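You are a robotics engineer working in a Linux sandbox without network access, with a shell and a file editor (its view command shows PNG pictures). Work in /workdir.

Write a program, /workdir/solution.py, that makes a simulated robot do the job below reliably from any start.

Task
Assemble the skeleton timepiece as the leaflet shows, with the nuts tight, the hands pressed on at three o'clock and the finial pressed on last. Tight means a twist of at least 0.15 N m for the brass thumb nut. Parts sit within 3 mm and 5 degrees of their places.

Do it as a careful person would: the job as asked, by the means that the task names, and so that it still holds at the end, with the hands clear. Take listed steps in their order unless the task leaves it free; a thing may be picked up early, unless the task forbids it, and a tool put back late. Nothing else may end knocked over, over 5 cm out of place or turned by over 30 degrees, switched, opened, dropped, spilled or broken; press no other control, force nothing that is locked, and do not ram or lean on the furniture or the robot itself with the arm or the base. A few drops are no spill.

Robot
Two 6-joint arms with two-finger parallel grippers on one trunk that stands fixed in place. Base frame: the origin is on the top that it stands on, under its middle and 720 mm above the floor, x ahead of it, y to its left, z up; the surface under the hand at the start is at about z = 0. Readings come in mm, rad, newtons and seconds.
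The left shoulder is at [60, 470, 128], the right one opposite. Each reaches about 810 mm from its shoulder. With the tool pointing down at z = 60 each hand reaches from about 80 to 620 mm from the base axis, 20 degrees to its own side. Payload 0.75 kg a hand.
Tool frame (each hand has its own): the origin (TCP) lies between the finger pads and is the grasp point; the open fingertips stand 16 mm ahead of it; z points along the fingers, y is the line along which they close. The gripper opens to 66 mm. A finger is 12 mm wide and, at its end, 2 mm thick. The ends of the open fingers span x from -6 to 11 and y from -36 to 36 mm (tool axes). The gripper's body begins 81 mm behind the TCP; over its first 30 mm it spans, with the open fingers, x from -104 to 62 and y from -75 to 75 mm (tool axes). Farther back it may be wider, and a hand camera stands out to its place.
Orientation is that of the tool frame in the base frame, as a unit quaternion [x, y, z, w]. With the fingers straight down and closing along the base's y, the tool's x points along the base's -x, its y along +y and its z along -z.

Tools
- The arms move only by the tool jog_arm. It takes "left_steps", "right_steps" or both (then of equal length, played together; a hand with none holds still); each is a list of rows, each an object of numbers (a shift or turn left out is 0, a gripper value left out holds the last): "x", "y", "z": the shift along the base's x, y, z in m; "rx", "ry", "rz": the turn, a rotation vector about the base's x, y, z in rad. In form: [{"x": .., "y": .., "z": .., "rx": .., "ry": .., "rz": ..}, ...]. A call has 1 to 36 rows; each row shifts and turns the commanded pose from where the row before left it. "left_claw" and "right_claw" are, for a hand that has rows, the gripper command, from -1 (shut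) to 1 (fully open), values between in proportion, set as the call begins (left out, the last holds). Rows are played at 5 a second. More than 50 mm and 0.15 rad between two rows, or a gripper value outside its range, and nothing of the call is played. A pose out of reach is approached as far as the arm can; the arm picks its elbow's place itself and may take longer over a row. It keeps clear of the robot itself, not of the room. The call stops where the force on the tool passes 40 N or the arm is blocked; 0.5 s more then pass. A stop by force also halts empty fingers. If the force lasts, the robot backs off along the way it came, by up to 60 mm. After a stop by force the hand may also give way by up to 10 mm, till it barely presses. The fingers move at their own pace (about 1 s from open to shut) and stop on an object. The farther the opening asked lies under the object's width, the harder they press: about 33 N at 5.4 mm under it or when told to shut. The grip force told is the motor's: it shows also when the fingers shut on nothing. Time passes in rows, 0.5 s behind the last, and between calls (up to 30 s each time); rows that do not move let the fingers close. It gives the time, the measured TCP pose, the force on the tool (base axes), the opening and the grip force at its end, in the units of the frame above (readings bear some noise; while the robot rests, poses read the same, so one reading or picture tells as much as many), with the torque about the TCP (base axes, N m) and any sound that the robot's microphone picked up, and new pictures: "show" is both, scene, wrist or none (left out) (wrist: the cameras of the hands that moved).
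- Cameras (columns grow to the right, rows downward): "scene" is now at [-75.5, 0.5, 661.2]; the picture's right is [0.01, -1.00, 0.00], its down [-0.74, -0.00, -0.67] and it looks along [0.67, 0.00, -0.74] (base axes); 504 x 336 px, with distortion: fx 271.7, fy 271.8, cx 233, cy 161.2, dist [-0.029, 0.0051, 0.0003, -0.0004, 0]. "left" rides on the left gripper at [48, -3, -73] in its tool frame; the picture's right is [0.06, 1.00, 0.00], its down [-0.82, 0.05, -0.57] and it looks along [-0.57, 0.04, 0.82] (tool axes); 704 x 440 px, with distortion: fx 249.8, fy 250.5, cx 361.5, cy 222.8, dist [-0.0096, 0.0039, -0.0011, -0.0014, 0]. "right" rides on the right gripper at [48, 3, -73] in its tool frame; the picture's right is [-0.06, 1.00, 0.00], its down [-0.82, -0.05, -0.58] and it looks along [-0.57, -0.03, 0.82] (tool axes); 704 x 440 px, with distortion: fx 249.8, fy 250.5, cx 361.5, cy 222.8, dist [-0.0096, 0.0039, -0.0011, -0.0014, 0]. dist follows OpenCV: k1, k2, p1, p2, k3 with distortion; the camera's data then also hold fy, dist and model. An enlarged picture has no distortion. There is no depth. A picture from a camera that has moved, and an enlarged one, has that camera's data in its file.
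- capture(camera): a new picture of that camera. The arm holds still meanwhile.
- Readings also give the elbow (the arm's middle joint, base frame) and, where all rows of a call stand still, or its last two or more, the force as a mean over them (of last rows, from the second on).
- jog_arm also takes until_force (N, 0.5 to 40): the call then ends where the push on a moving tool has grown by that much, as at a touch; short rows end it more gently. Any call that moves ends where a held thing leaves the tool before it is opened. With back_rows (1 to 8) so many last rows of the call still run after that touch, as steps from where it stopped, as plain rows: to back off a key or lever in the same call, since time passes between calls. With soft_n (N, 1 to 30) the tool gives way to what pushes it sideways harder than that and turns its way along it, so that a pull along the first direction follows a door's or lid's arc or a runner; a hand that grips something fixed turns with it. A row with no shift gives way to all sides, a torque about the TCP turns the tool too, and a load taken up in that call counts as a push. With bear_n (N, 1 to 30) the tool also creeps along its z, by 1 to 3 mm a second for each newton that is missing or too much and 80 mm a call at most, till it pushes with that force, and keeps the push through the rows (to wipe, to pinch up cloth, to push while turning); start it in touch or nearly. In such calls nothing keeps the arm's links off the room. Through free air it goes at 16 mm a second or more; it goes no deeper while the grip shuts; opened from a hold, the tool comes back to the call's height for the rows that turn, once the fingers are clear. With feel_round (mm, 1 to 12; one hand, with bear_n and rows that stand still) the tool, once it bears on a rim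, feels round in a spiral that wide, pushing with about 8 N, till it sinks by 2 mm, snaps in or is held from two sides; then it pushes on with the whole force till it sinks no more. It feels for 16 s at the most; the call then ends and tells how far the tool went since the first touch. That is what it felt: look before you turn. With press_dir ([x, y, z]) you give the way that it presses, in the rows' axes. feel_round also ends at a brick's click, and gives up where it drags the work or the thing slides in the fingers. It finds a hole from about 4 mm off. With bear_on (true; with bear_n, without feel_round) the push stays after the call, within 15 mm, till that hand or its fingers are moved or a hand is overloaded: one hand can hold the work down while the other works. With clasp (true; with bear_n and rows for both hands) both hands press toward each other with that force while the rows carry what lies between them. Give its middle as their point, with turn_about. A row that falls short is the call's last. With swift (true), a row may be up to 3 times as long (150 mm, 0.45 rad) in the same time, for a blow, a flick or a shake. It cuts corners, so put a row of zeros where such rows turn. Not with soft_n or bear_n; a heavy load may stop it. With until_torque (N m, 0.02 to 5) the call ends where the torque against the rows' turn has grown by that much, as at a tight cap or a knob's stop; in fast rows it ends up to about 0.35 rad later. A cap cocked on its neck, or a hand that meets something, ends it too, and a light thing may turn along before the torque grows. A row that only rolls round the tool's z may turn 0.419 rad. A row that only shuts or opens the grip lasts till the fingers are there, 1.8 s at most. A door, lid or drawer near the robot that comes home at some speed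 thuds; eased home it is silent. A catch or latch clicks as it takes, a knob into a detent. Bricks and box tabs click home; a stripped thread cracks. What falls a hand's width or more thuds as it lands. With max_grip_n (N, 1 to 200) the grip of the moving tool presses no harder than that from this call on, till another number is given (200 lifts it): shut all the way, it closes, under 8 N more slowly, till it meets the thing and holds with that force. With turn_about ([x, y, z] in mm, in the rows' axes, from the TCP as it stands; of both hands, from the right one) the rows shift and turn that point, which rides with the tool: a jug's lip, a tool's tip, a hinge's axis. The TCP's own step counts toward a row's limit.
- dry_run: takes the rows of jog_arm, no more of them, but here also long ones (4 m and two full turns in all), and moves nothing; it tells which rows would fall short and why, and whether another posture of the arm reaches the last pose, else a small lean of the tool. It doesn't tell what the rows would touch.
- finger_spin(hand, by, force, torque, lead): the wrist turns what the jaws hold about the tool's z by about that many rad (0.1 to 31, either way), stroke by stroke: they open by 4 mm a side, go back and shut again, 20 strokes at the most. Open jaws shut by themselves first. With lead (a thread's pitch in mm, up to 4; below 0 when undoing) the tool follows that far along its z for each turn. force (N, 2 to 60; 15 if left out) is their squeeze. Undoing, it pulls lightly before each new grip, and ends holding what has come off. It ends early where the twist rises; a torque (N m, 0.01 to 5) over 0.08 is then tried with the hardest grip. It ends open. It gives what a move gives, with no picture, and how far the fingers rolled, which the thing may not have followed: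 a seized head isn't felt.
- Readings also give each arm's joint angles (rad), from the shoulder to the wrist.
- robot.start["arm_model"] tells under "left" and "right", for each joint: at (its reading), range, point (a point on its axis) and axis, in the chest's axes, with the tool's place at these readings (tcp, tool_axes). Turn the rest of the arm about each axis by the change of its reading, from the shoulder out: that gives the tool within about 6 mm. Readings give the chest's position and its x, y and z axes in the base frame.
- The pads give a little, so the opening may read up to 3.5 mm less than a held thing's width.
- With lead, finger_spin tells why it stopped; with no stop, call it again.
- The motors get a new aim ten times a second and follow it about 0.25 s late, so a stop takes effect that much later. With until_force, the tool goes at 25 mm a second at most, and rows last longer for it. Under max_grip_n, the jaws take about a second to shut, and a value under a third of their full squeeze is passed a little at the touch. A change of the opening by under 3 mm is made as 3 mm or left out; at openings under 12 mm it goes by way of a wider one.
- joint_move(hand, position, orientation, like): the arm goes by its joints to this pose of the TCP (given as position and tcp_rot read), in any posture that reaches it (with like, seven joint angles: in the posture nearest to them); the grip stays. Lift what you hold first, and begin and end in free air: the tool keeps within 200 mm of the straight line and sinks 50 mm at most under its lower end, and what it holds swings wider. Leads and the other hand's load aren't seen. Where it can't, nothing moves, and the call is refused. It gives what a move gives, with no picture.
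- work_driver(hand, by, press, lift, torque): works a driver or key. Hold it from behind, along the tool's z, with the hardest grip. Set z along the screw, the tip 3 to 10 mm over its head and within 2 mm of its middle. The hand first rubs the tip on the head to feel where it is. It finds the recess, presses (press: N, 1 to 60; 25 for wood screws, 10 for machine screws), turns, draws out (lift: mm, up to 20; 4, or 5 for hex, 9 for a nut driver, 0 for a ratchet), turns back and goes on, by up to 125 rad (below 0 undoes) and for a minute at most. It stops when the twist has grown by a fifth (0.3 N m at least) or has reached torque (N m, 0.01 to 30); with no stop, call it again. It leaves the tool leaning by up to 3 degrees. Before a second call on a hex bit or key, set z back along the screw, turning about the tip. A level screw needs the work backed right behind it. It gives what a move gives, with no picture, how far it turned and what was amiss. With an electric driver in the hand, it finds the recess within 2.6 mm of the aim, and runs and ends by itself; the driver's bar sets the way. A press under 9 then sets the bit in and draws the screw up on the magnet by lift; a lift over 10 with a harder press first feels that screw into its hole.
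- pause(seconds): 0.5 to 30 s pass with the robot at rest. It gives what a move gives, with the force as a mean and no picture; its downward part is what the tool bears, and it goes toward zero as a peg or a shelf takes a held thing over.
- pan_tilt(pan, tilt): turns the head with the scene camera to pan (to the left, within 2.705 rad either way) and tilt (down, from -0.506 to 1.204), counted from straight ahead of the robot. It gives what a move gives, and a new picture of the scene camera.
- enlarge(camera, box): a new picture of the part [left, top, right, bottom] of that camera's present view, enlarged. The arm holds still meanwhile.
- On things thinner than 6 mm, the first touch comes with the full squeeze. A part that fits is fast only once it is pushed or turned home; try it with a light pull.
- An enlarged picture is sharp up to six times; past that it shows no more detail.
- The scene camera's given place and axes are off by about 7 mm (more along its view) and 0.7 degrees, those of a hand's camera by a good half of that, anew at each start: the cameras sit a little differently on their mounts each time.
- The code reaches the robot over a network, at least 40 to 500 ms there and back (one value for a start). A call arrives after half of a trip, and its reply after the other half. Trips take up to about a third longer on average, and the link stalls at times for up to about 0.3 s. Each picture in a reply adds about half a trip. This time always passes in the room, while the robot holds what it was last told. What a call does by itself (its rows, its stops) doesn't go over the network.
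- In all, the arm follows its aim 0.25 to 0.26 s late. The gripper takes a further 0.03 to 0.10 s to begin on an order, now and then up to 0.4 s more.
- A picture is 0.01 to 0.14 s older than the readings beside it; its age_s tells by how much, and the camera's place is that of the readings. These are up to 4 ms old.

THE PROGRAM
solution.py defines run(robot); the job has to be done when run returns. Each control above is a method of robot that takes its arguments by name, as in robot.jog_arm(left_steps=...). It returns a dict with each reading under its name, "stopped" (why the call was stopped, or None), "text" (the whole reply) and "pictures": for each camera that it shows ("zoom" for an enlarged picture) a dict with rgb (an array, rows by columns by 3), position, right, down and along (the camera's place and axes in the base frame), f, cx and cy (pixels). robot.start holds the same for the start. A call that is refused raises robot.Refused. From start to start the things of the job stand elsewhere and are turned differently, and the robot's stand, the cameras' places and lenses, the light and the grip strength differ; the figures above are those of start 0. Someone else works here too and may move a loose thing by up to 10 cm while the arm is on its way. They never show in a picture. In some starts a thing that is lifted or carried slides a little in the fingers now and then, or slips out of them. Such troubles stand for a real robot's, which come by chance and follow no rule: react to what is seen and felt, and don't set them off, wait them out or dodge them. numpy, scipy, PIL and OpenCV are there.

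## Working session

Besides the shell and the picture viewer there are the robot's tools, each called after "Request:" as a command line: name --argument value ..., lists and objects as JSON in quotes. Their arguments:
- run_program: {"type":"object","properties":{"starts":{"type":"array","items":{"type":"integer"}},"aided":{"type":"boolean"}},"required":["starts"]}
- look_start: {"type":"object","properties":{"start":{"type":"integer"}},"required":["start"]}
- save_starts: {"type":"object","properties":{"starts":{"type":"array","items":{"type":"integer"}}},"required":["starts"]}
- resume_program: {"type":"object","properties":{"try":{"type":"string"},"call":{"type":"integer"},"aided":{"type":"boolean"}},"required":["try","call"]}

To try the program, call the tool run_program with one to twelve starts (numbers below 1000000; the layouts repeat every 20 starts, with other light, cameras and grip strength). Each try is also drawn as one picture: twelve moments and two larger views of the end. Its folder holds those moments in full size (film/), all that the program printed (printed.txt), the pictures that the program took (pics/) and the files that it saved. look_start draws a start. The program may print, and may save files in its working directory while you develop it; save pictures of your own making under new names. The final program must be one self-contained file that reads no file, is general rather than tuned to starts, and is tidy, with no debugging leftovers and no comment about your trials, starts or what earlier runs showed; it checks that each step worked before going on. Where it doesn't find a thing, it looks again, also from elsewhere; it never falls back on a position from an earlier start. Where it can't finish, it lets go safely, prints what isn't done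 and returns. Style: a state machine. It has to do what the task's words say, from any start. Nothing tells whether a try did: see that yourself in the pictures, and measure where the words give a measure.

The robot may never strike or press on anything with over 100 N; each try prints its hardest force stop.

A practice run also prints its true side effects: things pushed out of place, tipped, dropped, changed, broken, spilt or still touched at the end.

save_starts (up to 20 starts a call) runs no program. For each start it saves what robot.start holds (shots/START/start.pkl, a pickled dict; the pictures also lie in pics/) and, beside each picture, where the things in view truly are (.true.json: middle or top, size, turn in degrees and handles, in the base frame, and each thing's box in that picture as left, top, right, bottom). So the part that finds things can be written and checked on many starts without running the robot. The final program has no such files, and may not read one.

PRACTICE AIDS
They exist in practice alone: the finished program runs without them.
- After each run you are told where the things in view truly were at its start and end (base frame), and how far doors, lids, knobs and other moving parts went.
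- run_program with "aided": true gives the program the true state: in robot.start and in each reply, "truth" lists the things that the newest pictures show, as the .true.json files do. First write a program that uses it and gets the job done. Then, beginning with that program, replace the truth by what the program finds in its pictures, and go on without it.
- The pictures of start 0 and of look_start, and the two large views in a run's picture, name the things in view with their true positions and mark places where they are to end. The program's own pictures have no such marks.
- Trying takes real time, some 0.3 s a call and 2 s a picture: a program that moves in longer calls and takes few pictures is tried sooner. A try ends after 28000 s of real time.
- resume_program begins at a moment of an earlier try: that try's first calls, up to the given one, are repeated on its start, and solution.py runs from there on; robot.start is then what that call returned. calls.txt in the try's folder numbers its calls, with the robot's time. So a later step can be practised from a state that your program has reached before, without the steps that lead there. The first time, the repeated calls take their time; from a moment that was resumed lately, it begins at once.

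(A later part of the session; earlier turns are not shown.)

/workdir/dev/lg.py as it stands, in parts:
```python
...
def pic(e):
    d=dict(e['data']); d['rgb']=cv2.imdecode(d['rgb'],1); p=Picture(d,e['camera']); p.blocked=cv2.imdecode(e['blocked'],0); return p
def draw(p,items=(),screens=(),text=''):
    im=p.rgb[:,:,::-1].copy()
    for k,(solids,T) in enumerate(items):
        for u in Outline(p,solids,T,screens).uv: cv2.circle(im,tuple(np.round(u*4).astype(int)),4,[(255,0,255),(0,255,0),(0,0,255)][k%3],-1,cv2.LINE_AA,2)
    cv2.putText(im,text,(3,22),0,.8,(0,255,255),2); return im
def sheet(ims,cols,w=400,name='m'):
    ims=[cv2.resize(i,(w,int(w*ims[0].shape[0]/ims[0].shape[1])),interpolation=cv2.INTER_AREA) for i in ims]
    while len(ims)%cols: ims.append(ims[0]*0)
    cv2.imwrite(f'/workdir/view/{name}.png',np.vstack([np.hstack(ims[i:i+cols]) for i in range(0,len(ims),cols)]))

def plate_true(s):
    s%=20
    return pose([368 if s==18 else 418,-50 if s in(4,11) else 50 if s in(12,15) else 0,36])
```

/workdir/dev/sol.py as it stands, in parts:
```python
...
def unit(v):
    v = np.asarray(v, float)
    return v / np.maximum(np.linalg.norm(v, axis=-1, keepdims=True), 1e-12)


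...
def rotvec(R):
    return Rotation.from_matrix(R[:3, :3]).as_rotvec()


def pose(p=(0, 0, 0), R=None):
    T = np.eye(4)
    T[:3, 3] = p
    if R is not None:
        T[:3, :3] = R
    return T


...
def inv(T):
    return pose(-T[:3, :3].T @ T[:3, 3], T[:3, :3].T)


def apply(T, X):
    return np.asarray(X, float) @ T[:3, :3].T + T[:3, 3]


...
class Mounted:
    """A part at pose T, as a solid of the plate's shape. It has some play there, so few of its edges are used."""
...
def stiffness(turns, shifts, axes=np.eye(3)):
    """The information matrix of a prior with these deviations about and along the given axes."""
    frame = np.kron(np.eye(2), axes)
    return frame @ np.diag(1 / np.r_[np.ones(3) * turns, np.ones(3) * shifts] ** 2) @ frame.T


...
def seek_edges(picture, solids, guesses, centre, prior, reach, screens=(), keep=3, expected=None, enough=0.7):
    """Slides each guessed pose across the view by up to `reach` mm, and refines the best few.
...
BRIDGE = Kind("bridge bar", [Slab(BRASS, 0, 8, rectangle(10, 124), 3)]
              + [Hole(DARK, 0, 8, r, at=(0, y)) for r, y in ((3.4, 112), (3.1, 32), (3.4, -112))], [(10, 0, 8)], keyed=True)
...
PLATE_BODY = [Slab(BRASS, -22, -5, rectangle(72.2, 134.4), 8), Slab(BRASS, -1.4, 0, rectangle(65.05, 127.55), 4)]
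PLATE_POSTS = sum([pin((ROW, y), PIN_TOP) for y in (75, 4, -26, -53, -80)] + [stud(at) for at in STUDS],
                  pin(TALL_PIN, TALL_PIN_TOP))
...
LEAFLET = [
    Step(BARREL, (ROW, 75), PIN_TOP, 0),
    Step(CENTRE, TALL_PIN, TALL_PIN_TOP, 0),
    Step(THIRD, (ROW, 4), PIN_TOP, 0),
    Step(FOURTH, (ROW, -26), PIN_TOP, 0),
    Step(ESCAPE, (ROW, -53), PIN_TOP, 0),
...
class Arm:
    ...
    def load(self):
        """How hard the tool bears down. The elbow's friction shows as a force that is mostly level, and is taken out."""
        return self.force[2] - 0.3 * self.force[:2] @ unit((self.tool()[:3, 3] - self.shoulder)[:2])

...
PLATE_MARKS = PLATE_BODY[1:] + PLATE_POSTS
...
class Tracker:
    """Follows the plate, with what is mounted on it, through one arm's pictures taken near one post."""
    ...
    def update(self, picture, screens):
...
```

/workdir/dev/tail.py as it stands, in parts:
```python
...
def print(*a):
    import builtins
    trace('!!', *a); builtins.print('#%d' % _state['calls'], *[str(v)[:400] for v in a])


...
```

```bash
cd /workdir/dev && cat > b3.py <<'EOF'
from lg import *
import sol
from types import SimpleNamespace as NS
sol.trace=lambda *a:None; sol.mark=lambda *a:None
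mounted=[Mounted(s.kind.solids,s.seat) for s in LEAFLET[:10]]
step=LEAFLET[10]
D=pickle.load(open('/tmp/b3.pkl','rb')) if os.path.exists('/tmp/b3.pkl') else {}
for run in sys.argv[1:]:
    if run not in D:
        D[run]=[e for e in load(run) if e['tag']=='sight' and len(e.get('marks',[]))>1 and e['marks'][0][0]=='bridge bar'][:5]
pickle.dump(D,open('/tmp/b3.pkl','wb'))
def test(shape):
  for run,E in D.items():
    if not E: continue
    arm=NS(); tr=Tracker(arm,shape+mounted,plate_true(int(run.split('start')[1])),step.tip); out=[]
    for e in E[:4]:
        arm.tool=lambda:e['tool']; Tb=e['marks'][0][1]
        ok=tr.update(pic(e),[(BRIDGE.solids,Tb)])
        off=apply(inv(tr.T),apply(Tb,step.mouth))-step.tip
        t=[t for t in e['truth'] if 'bridge' in t['name']][0]; b=np.mean([np.array(t['centre'][:2])-[0,y] for t,y in zip([[t for t in e['truth'] if t['name']==n] for n in ()],())],0) if 0 else None
        P=plate_true(int(run.split('start')[1])); true=np.array(t['centre'])+[0,32,-4]-apply(P,step.tip)
        out.append(off-true)
    print(run[2:],np.round(out[0],1),np.round(np.mean(out[1:],0),1),np.round(np.degrees(rotvec(tr.T)),1))
print('marks'); test(PLATE_MARKS)
print('with base'); test(PLATE_BODY+PLATE_POSTS)
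EOF
python b3.py $(cd ../runs; ls -d 042* 043*)
```

```text
marks
2_start20 [-0.3 -1.  -6.7] [-0.4 -0.6 -4.8] [ 0.  -0.6 -0.2]
2_start23 [ 4.9 -4.5 -7.4] [ 4.7 -4.9 -7. ] [ 0.3 -0.4 -0.6]
2_start25 [ 0.3 -1.1  0.7] [ 0.4 -1.7  0.6] [-0.6 -0.2  0.4]
2_start26 [-1.3 -2.  -6.3] [-0.8 -3.2 -5.3] [-0.  -0.5 -0.6]
2_start27 [ 0.5  0.3 -0.2] [ 0.7 -0.7  0.2] [-0.3 -0.5  0.2]
2_start28 [-0.4 -1.4 -6.2] [ 0.6 -1.8 -5. ] [-0.  -1.4 -0.6]
2_start29 [-0.8 -0.1  0. ] [0.7 0.2 0.7] [-0.4 -0.3  0. ]
3_start21 [ 2.9 -2.5  0.9] [ 3.  -3.2  0.6] [ 0.3 -1.4 -0.2]
3_start22 [ 5.  -3.6 -7.9] [ 4.  -5.6 -7. ] [-0.5 -0.2  0.3]
3_start24 [-0.8 -3.8 -6.4] [-0.4 -3.  -6.1] [ 0.  -0.8 -0.1]
3_start30 [ 0.   0.5 -0.1] [-1.1 -0.5 -0.5] [-0.3  0.3  0.2]
3_start32 [ 0.1 -2.1 -6.6] [-0.7 -2.6 -5.7] [-0.   0.  -0.9]
3_start36 [-6.6  2.3  1.5] [-7.   2.6  1.1] [-0.1  0.3 -0.1]
3_start37 [ 4.1  0.7 -6.2] [ 3.  -0.4 -5.4] [-1.   0.1 -0.2]
with base
2_start20 [-0.   0.1 -0.8] [-0.6  0.8  0.7] [-0.   0.1 -0.2]
2_start23 [1.7 1.1 0.4] [0.9 0.5 0.2] [ 0.  -0.2 -0.6]
2_start25 [-0.2 -0.5  0.6] [-0.4 -0.6  0.4] [-0.1  0.2  0.2]
2_start26 [-1.1 -2.  -6.2] [-0.3 -3.3 -5.1] [-0.1 -0.7 -0.6]
2_start27 [ 0.2  0.4 -0.3] [-0.2  0.4 -0. ] [ 0.1 -0.1  0.1]
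2_start28 [-0.6 -0.1 -0.5] [-0.3  0.1  0.1] [-0.3 -0.2 -0.6]
2_start29 [-1.1  0.4  0. ] [-0.3  0.9  0.5] [-0.2  0.1 -0.1]
3_start21 [-0.4 -0.2 -0.5] [-0.5 -0.1 -0.5] [ 0.1  0.3 -0.1]
3_start22 [1.8 1.5 0.4] [ 0.2  0.6 -0. ] [ 0.1 -0.2  0.2]
3_start24 [-1.5 -1.3 -0. ] [-1.3  0.3 -0.1] [ 0.1  0.5 -0.1]
3_start30 [-0.5  0.2 -0.2] [-1.8 -0.2 -0.7] [-0.2  0.7  0.1]
3_start32 [-0.2  0.1 -0.4] [-0.6  1.7  0. ] [-0.2  0.5 -0.9]
3_start36 [-6.9  2.6  1.9] [-7.5  3.4  1.6] [0.1 0.5 0. ]
3_start37 [0.8 3.4 0.1] [-0.5  0.8  0.5] [0.  0.2 0.4]
```

```bash
cd /workdir/dev && cat > b4.py <<'EOF'
from lg import *
mounted=[Mounted(s.kind.solids,s.seat) for s in LEAFLET[:10]]
step=LEAFLET[10]
D=pickle.load(open('/tmp/b3.pkl','rb')); shape=PLATE_BODY+PLATE_POSTS+mounted; ims=[]
for run in ('042_start26','043_start36','043_start37','043_start24'):
    e=D[run][0]; p=pic(e); P=plate_true(int(run.split('start')[1])); Tb=e['marks'][0][1]; scr=[(BRIDGE.solids,Tb)]
    t=[t for t in e['truth'] if 'bridge' in t['name']][0]; true=np.array(t['centre'])+[0,32,-4]-apply(P,step.tip)
    away=unit(apply(P,step.tip)-p.eye); R=[]
    print(run,[(t['name'][:5],t['centre']) for t in e['truth'] if 'stem' in t['name'] or 'barrel' in t['name']],'model-true',apply(Tb,BRIDGE.centre)-t['centre'])
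    for d in np.arange(-9,10,3):
        f=seek_edges(p,shape,[pose(away*d)@P],step.tip,stiffness(0.02,4),12,scr,1,P,0)
        R.append(f); print('   ',d,round(f.support,2),f.count,np.round(apply(inv(f.T),apply(Tb,step.mouth))-step.tip-true,1))
    f=max(R,key=lambda f:f.support); ims.append(draw(p,[(BRIDGE.solids,Tb),(shape,f.T)],text=run))
sheet(ims,2,900)
EOF
python b4.py
```

```text
042_start26 [('mains', [396.0, 75.0, 58.0]), ('bell ', [456.0, -50.0, 61.0])] model-true [-4.54 -0.58 -0.89]
    -9 0.82 89 [-1.1 -2.  -6.2]
    -6 0.82 89 [-1.2 -2.  -6.2]
    -3 0.82 89 [-1.2 -2.1 -6.2]
    0 0.83 90 [-1.4  0.1 -1. ]
    3 0.91 91 [-1.5 -0.5 -0.5]
    6 0.91 91 [-1.5 -0.6 -0.5]
    9 0.83 92 [-1.4 -0.6 -0.5]
043_start36 [('mains', [396.0, 75.0, 58.0]), ('bell ', [457.0, -50.0, 61.0])] model-true [-7.82  1.02  0.42]
    -9 0.54 89 [-3.6  0.  -4.3]
    -6 0.55 89 [-3.6 -0.  -4.2]
    -3 0.54 89 [-3.6 -0.  -4.3]
    0 0.63 91 [-6.9  2.6  1.9]
    3 0.62 91 [-6.8  2.6  1.9]
    6 0.67 91 [-6.7  5.5  7.3]
    9 0.68 90 [-6.8  3.6  7.2]
043_start37 [('mains', [396.0, 75.0, 58.0]), ('bell ', [456.0, -50.0, 61.0])] model-true [ 4.5   3.55 -1.76]
    -9 0.56 113 [  4.3  -2.3 -11.5]
    -6 0.52 112 [ 4.  -0.2 -6.2]
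    -3 0.51 112 [ 4.  -0.1 -6.2]
    0 0.86 107 [0.9 3.2 0.1]
    3 0.86 107 [0.7 3.9 0. ]
    6 0.63 109 [1.  5.9 5.5]
    9 0.62 109 [0.8 5.9 5.2]
043_start24 [('mains', [397.0, 25.0, 58.0]), ('bell ', [457.0, -100.0, 61.0])] model-true [-2.69 -2.27 -1.04]
    -9 0.8 107 [-1.  -3.9 -6.5]
    -6 0.8 107 [-0.8 -3.8 -6.4]
    -3 0.69 105 [-1.2 -2.4 -3.7]
    0 0.92 104 [-1.5 -1.3 -0. ]
    3 0.91 104 [-1.5 -1.3 -0. ]
    6 0.92 104 [-1.5 -1.3 -0. ]
    9 0.91 105 [-1.4 -0.3  0. ]
```

View /workdir/view/m.png

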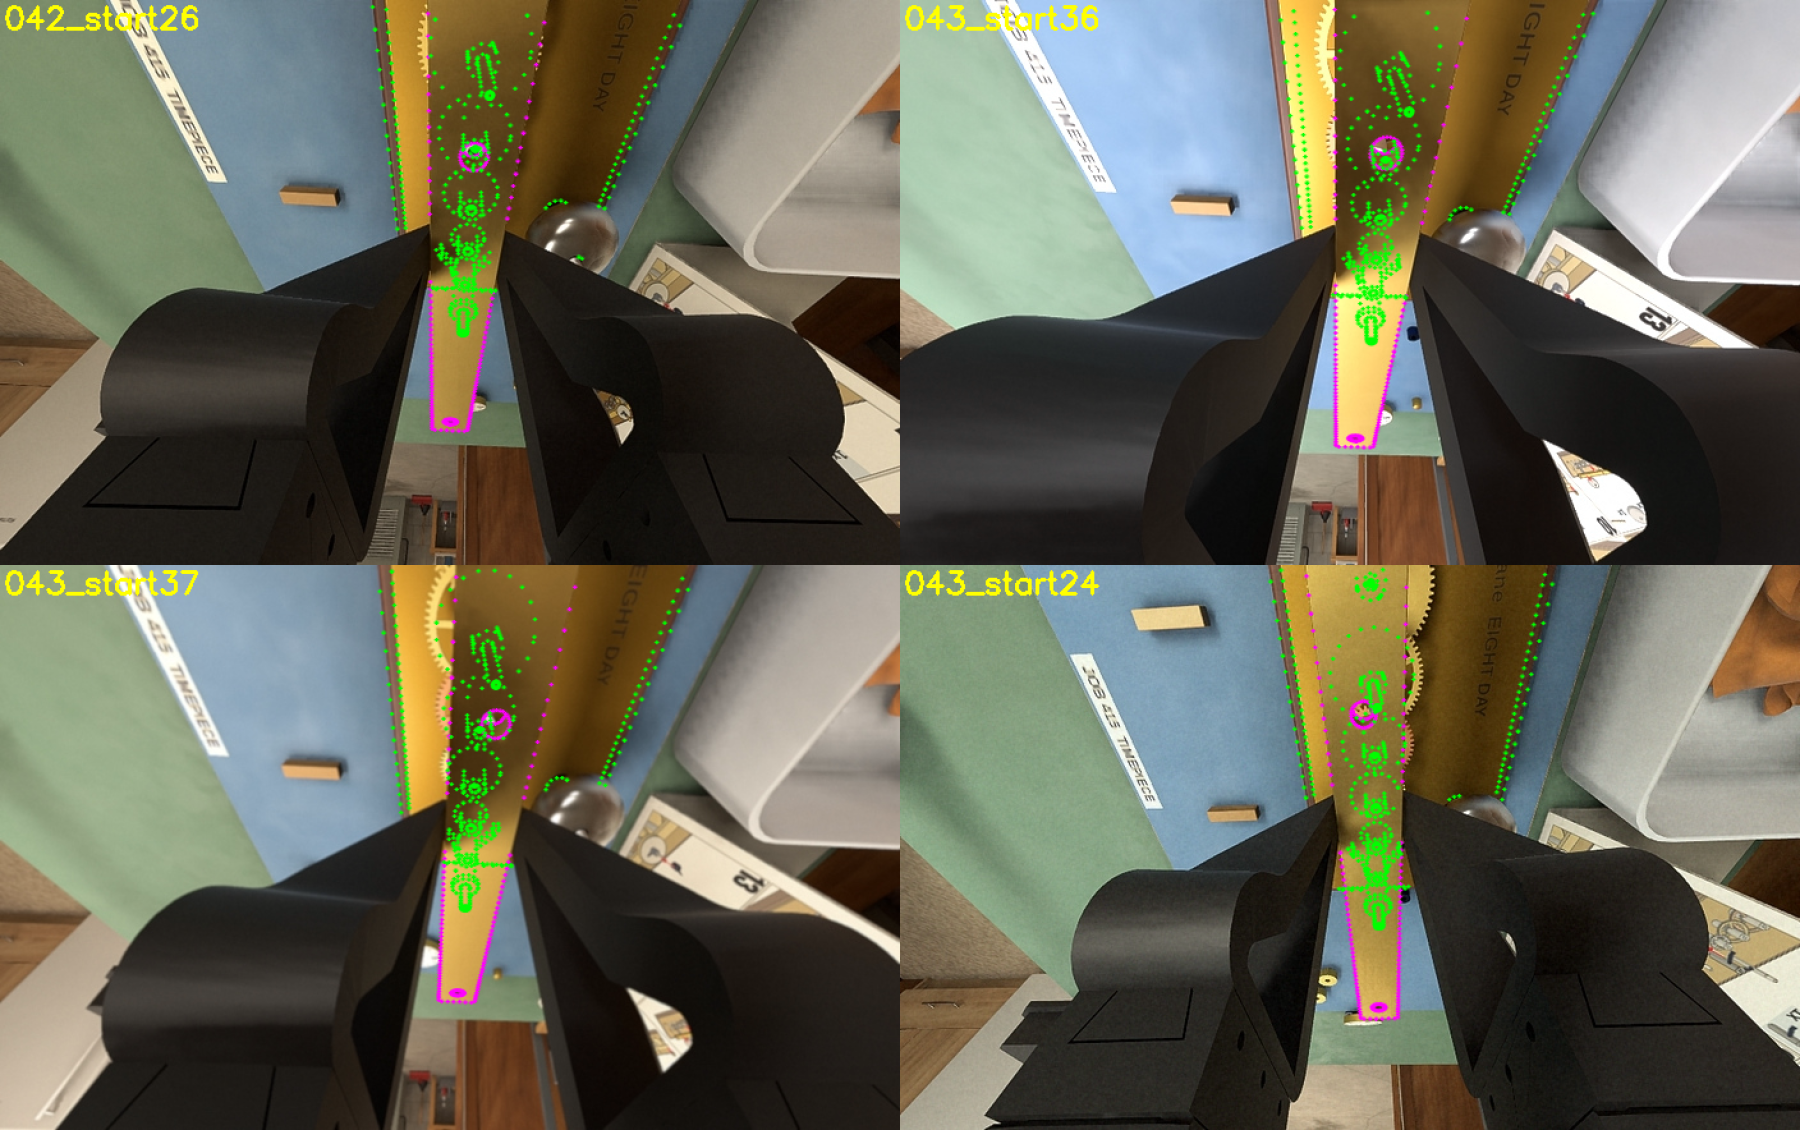

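```bash
cd /workdir && wc -l src/* && cat src/g_plate.py src/h_scene.py
```

```text
   103 src/a_geometry.py
   165 src/b_shapes.py
   197 src/c_picture.py
   165 src/d_parts.py
   259 src/e_search.py
   349 src/f_arm.py
    84 src/g_plate.py
   124 src/h_scene.py
   153 src/i_grasp.py
   203 src/j_scout.py
   394 src/k_handle.py
   109 src/l_fasten.py
   223 src/z_job.py
  2528 total
# ------------------------------------------------- the plate and calibration

PLATE_MARKS = PLATE_BODY[1:] + PLATE_POSTS


def seek_plate(picture, mat, shape, near, reach):
    """Looks for the plate in a wide picture, within reach of a pose; gives its fit or None."""
    plan, T = Plan(picture, mat, near[:3, 3], reach + 190, 0.35), near
    for reach, step in (reach, 0.12), (20, 0.03):
        area, T = max((plan.match(PLATE, T @ turn(EZ * k * step), reach) for k in range(-4, 5)), key=lambda m: m[0])
    if area < 9000:
        return None
    scale = picture.scale(T[:3, 3])
    reaches = np.round(np.array([12, 12, 9, 6, 4, 3]) * scale) + 1
    fit = fit_edges([picture], PLATE_BODY[:1], T, np.zeros(3), stiffness(0.05, 15), reaches)
    guesses = [fit.T @ pose(shift) for shift in np.vstack([np.zeros(3), 5 * np.eye(3), -5 * np.eye(3)])]
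    fit = max((fit_edges([picture], PLATE_BODY[:1] + shape, T, np.zeros(3), stiffness(0.05, 10), (6, 5, 4, 3, 3, 2)) for T in guesses),
              key=lambda fit: fit.support)
    return fit if fit.support > 0.6 else None


class Tracker:
    """Follows the plate, with what is mounted on it, through one arm's pictures taken near one post."""

    def __init__(self, arm, shape, T, tip):
        self.arm, self.shape, self.T, self.tip = arm, shape, T, tip
        self.doubt, self.tool = np.linalg.inv(stiffness(0.02, 4)), None

    def update(self, picture, screens):
        tool = self.arm.tool()
        gone = 0 if self.tool is None else np.linalg.norm((tool - self.tool)[:3, 3]) + 60 * np.linalg.norm(rotvec(tool @ inv(self.tool)))
        doubt = self.doubt + np.linalg.inv(stiffness(0.004, 0.5 + 0.025 * gone))
        reach = min(3 * np.sqrt(doubt.diagonal()[3:].max()), 12)
        away = unit(apply(self.T, self.tip) - picture.eye)
        guesses = [pose(away * depth) @ self.T for depth in (np.arange(-7, 8, 3.5) if reach > 6 else [0])]
        fit = seek_edges(picture, self.shape, guesses, self.tip, np.linalg.inv(doubt), reach, screens, 3, self.T)
        trace('plate', fit.support, fit.count, apply(fit.T, self.tip) - apply(self.T, self.tip), np.degrees(rotvec(fit.T))) if fit.support < 0.6 or np.abs(apply(fit.T, self.tip) - apply(self.T, self.tip)).max() > 0.8 else 0; mark((PLATE, fit.T))  #dev
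        if fit.support > 0.42:
            self.T, self.tool, self.doubt = fit.T, tool, np.linalg.inv(np.linalg.inv(doubt) + fit.information / 3)
        return fit.support > 0.42


class Calibration:
    """Learns the arms' errors and the plate's place from views of the plate (a Kalman filter)."""

    def __init__(self, arms):
        self.arms = arms
        self.x = np.zeros(3 + 12 * len(arms))
        self.P = np.diag(np.r_[500, 500, 1, np.tile([0.03, 0.02, 0.02, 0.05, 0.03, 0.05] + [0.007] * 3 + [1.2] * 3, len(arms))] ** 2)

    @staticmethod
    def plate_at(x):
        return pose([x[0], x[1], PLATE_LEVEL], rot(EZ * x[2]))

    def forget_plate(self):
        self.P[:3], self.P[:, :3] = 0, 0
        self.P[:3, :3] = np.diag([500.0, 500, 1]) ** 2

    def share(self, arm):
        first = 3 + 12 * self.arms.index(arm)
        return slice(first, first + 12)

    def learn(self, arm, fit):
        """Takes in a fit of the plate in the arm's latest picture; gives the plate's pose."""
        seen, pivot, own = inv(arm.camera()) @ fit.T, apply(inv(fit.T), fit.pivot), self.share(arm)

        def misfit(x):
            T, plate = arm.camera(x[own]) @ seen, self.plate_at(x)
            return np.r_[rotvec(T[:3, :3] @ plate[:3, :3].T), apply(T, pivot) - apply(plate, pivot)]

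        x = self.x
        for _ in range(4):
            r = misfit(x)
            H = np.stack([(misfit(x + 1e-5 * e) - r) / 1e-5 for e in np.eye(len(x))], 1)
            jitter = H[:, own][:, :6] * [0.002, 0.002, 0.002, 0.004, 0.003, 0.008]
            noise = 2 * np.linalg.inv(fit.information + stiffness(1, 300)) + jitter @ jitter.T
            gain = self.P @ H.T @ np.linalg.inv(H @ self.P @ H.T + noise)
            x = self.x - gain @ (r + H @ (self.x - x))
        self.x, self.P = x, self.P - gain @ H @ self.P
        for each in self.arms:
            each.errors = x[self.share(each)]
        return self.plate_at(x)


# ------------------------------------------------------------------- scene

BENCH, BENCH_HALF, BENCH_DENSITY = np.array([400.0, 0, 12]), np.array([320, 560]), 0.7
CARRY_HEIGHT, MAT_BEVEL = 150, 2.5


def bench_plan(picture, mat):
    return Plan(picture, mat, BENCH, BENCH_HALF, BENCH_DENSITY)


def signed_distance(mask):
    out, within = (cv2.distanceTransform(m.astype(np.uint8), cv2.DIST_L2, 5) for m in (~mask, mask))
    return np.minimum(out, 1000) / BENCH_DENSITY - np.minimum(within, 1000) / BENCH_DENSITY


class Scene:
    """What is known to be on the bench: the plate, the parts, the mat, and low or bulky clutter."""

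    def __init__(self):
        self.plate = Thing(PLATE, pose([400, 0, PLATE_LEVEL]))
        self.parts, self.tried_grips = [], []
        self.maps, self.mat_back = None, 525

    def things(self, without=None):
        return [thing for thing in [self.plate] + self.parts if thing is not without]

    def screens(self, point, reach, without=None):
        return [(thing.kind.solids, thing.T) for thing in self.things(without)
                if np.linalg.norm(thing.middle - point) < reach + thing.kind.radius]

    def assembly(self):
        """The shape of the plate with what is mounted on it."""
        return PLATE_MARKS + [Mounted(part.kind.solids, inv(self.plate.T) @ part.T) for part in self.parts if part.mounted]

    def move_plate(self, T):
        shift = T @ inv(self.plate.T)
        for thing in [self.plate] + [part for part in self.parts if part.mounted]:
            thing.T = shift @ thing.T

    def accounts_for(self, picture, point):
        """Whether a known part is seen at a point."""
        return any(picture.covers(apply(part.T, part.kind.corners), point, 4) for part in self.parts)

    def map_clutter(self, views):
        """Marks what no view shows as ground and no known thing accounts for."""
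        blue = ground = low = strange = False
        for picture, mat in views:
            plan = bench_plan(picture, mat)
            near, unknown = plan.within(430), ~plan.covered(self.things())
            blue, ground = blue | plan.blue & near, ground | (plan.ground > 0.7) & near
            low = low | (plan.small() > 0.5) & unknown & near
            strange = strange | (plan.strange() > 0.5) & unknown
        blue = cv2.morphologyEx(blue.astype(np.uint8), cv2.MORPH_OPEN, np.ones((15, 15), np.uint8))
        mat = cv2.fillConvexPoly(np.zeros_like(blue), cv2.boxPoints(cv2.minAreaRect(cv2.findNonZero(blue))).astype(np.int32), 1)
        covered = np.zeros_like(blue)
        cv2.fillConvexPoly(covered, cv2.convexHull(self.cells(apply(self.plate.T, PLATE.corners))), 1)
        masks = mat > 0, low & ~ground, bulky(strange & ~ground & (covered == 0), BENCH_DENSITY)
        self.maps = np.dstack([signed_distance(mask) for mask in masks]) - [MAT_BEVEL, 0, 0]
        self.mat_back = plan.points[mat > 0][:, 0].max()

    def add(self, part):
        """Notes a part. What was taken for clutter in its place is the part itself."""
        self.parts.append(part)
        if self.maps is not None:
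            footprint = np.zeros(self.maps.shape[:2], np.uint8)
            cv2.fillConvexPoly(footprint, cv2.convexHull(self.cells(apply(part.T, part.kind.corners))), 1)
            self.maps[..., 1] = signed_distance((self.maps[..., 1] < 0) & ~grown(footprint, 7 * BENCH_DENSITY))

    @staticmethod
    def cells(X):
        cells = (np.clip(X[..., :2] - BENCH[:2], -BENCH_HALF, BENCH_HALF - 3) + BENCH_HALF) * BENCH_DENSITY
        return np.round(cells).astype(np.int32)

    def aside(self, X):
        """How far points are, seen from above, from the mat, from low clutter and from bulky things."""
        if self.maps is None:
            return np.zeros(len(X)), np.full(len(X), 100.0), self.mat_back + 10 - X[:, 0]
        cells = self.cells(X)
        return self.maps[cells[:, 1], cells[:, 0]].T

    def free_places(self, part):
        """The roomiest level place for a part in each of some stretches of the bench."""
        X = np.array([[x, y, 35.0] for x in range(190, 500, 10) for y in range(-300, 300, 10)])
        mat, low, bulk = self.aside(X)
        gaps = [thing.kind.distance(apply(inv(thing.T), X - EZ * 15)) for thing in self.things(part)]
        room = np.minimum.reduce(gaps + [low + 8, bulk - 20, np.abs(mat) + 14]) - min(part.kind.radius, 30)
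        X[:, 2], merit = np.where(mat < 0, MAT, TABLE), np.minimum(room, 30) - 0.02 * np.abs(X[:, 0] - 300) - 5 * (mat > 0)
        stretches = [np.flatnonzero((X[:, 1] >= y) & (X[:, 1] < y + 120) & (room > 10)) for y in range(-300, 300, 120)]
        return [X[stretch[merit[stretch].argmax()]] for stretch in stretches if len(stretch)]

    def distances(self, X, without=None):
        """How far each point is from everything (up to 25 mm), and how far from bulky things if they stand upright.

        Bulky things rise behind the mat at least as steeply as the leaflet. Height over the mat
        or the table counts for more than other distances, as it is known better.
        """
        flat = X.reshape(-1, 3)
        z, (mat, low, bulk) = flat[:, 2], self.aside(flat)
        d = np.minimum.reduce([2.4 * (z - TABLE), outside(mat, 2.4 * (z - MAT), -999, 0), outside(low, z, -99, 24),
                               np.maximum(bulk - 8, 0.57 * z - 0.82 * (flat[:, 0] - self.mat_back - 8))])
        for thing in self.things(without):
            corners = apply(thing.T, thing.kind.corners)
            near = np.flatnonzero(z < corners[:, 2].max() + 25)
            near = near[((flat[near, :2] > corners.min(0)[:2] - 25) & (flat[near, :2] < corners.max(0)[:2] + 25)).all(1)]
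            d[near] = np.minimum(d[near], thing.kind.distance(apply(inv(thing.T), flat[near])))
        return np.stack([np.minimum(d, 25), outside(bulk - 8, z, -99, 93)]).reshape(2, *X.shape[:-1])


@lru_cache(64)
def hand_points(opening):
    """Points on the fingers and the gripper's body (tool frame), and the extra room that each needs."""
    points, room = [], []
    for back in (0, 3, 7, 12, 18, 25, 33, 42, 52, 62):
        for side in (-1, 1):
            a, b, c, d = finger_section(back, opening, side)
            rim = [a, b, c, d, (a + c) / 2, (b + d) / 2] + [(a + b) / 2, (c + d) / 2, (3 * b + d) / 4, (b + 3 * d) / 4] * (back > 20)
            points += rim
            room += [0.06 * back] * len(rim)
    body = [(x, y, -81) for x in np.linspace(-104, 62, 10) for y in np.linspace(-75, 75, 9)]
    body += [(x, y, z) for z in (-100, -125) for x in (-104, 70) for y in np.linspace(-75, 75, 9)]
    body += [(x, y, -68) for x in (38, 62) for y in (-22, 0, 22)]
    return np.vstack([points, body]), np.r_[room, [9] * len(body)]
```

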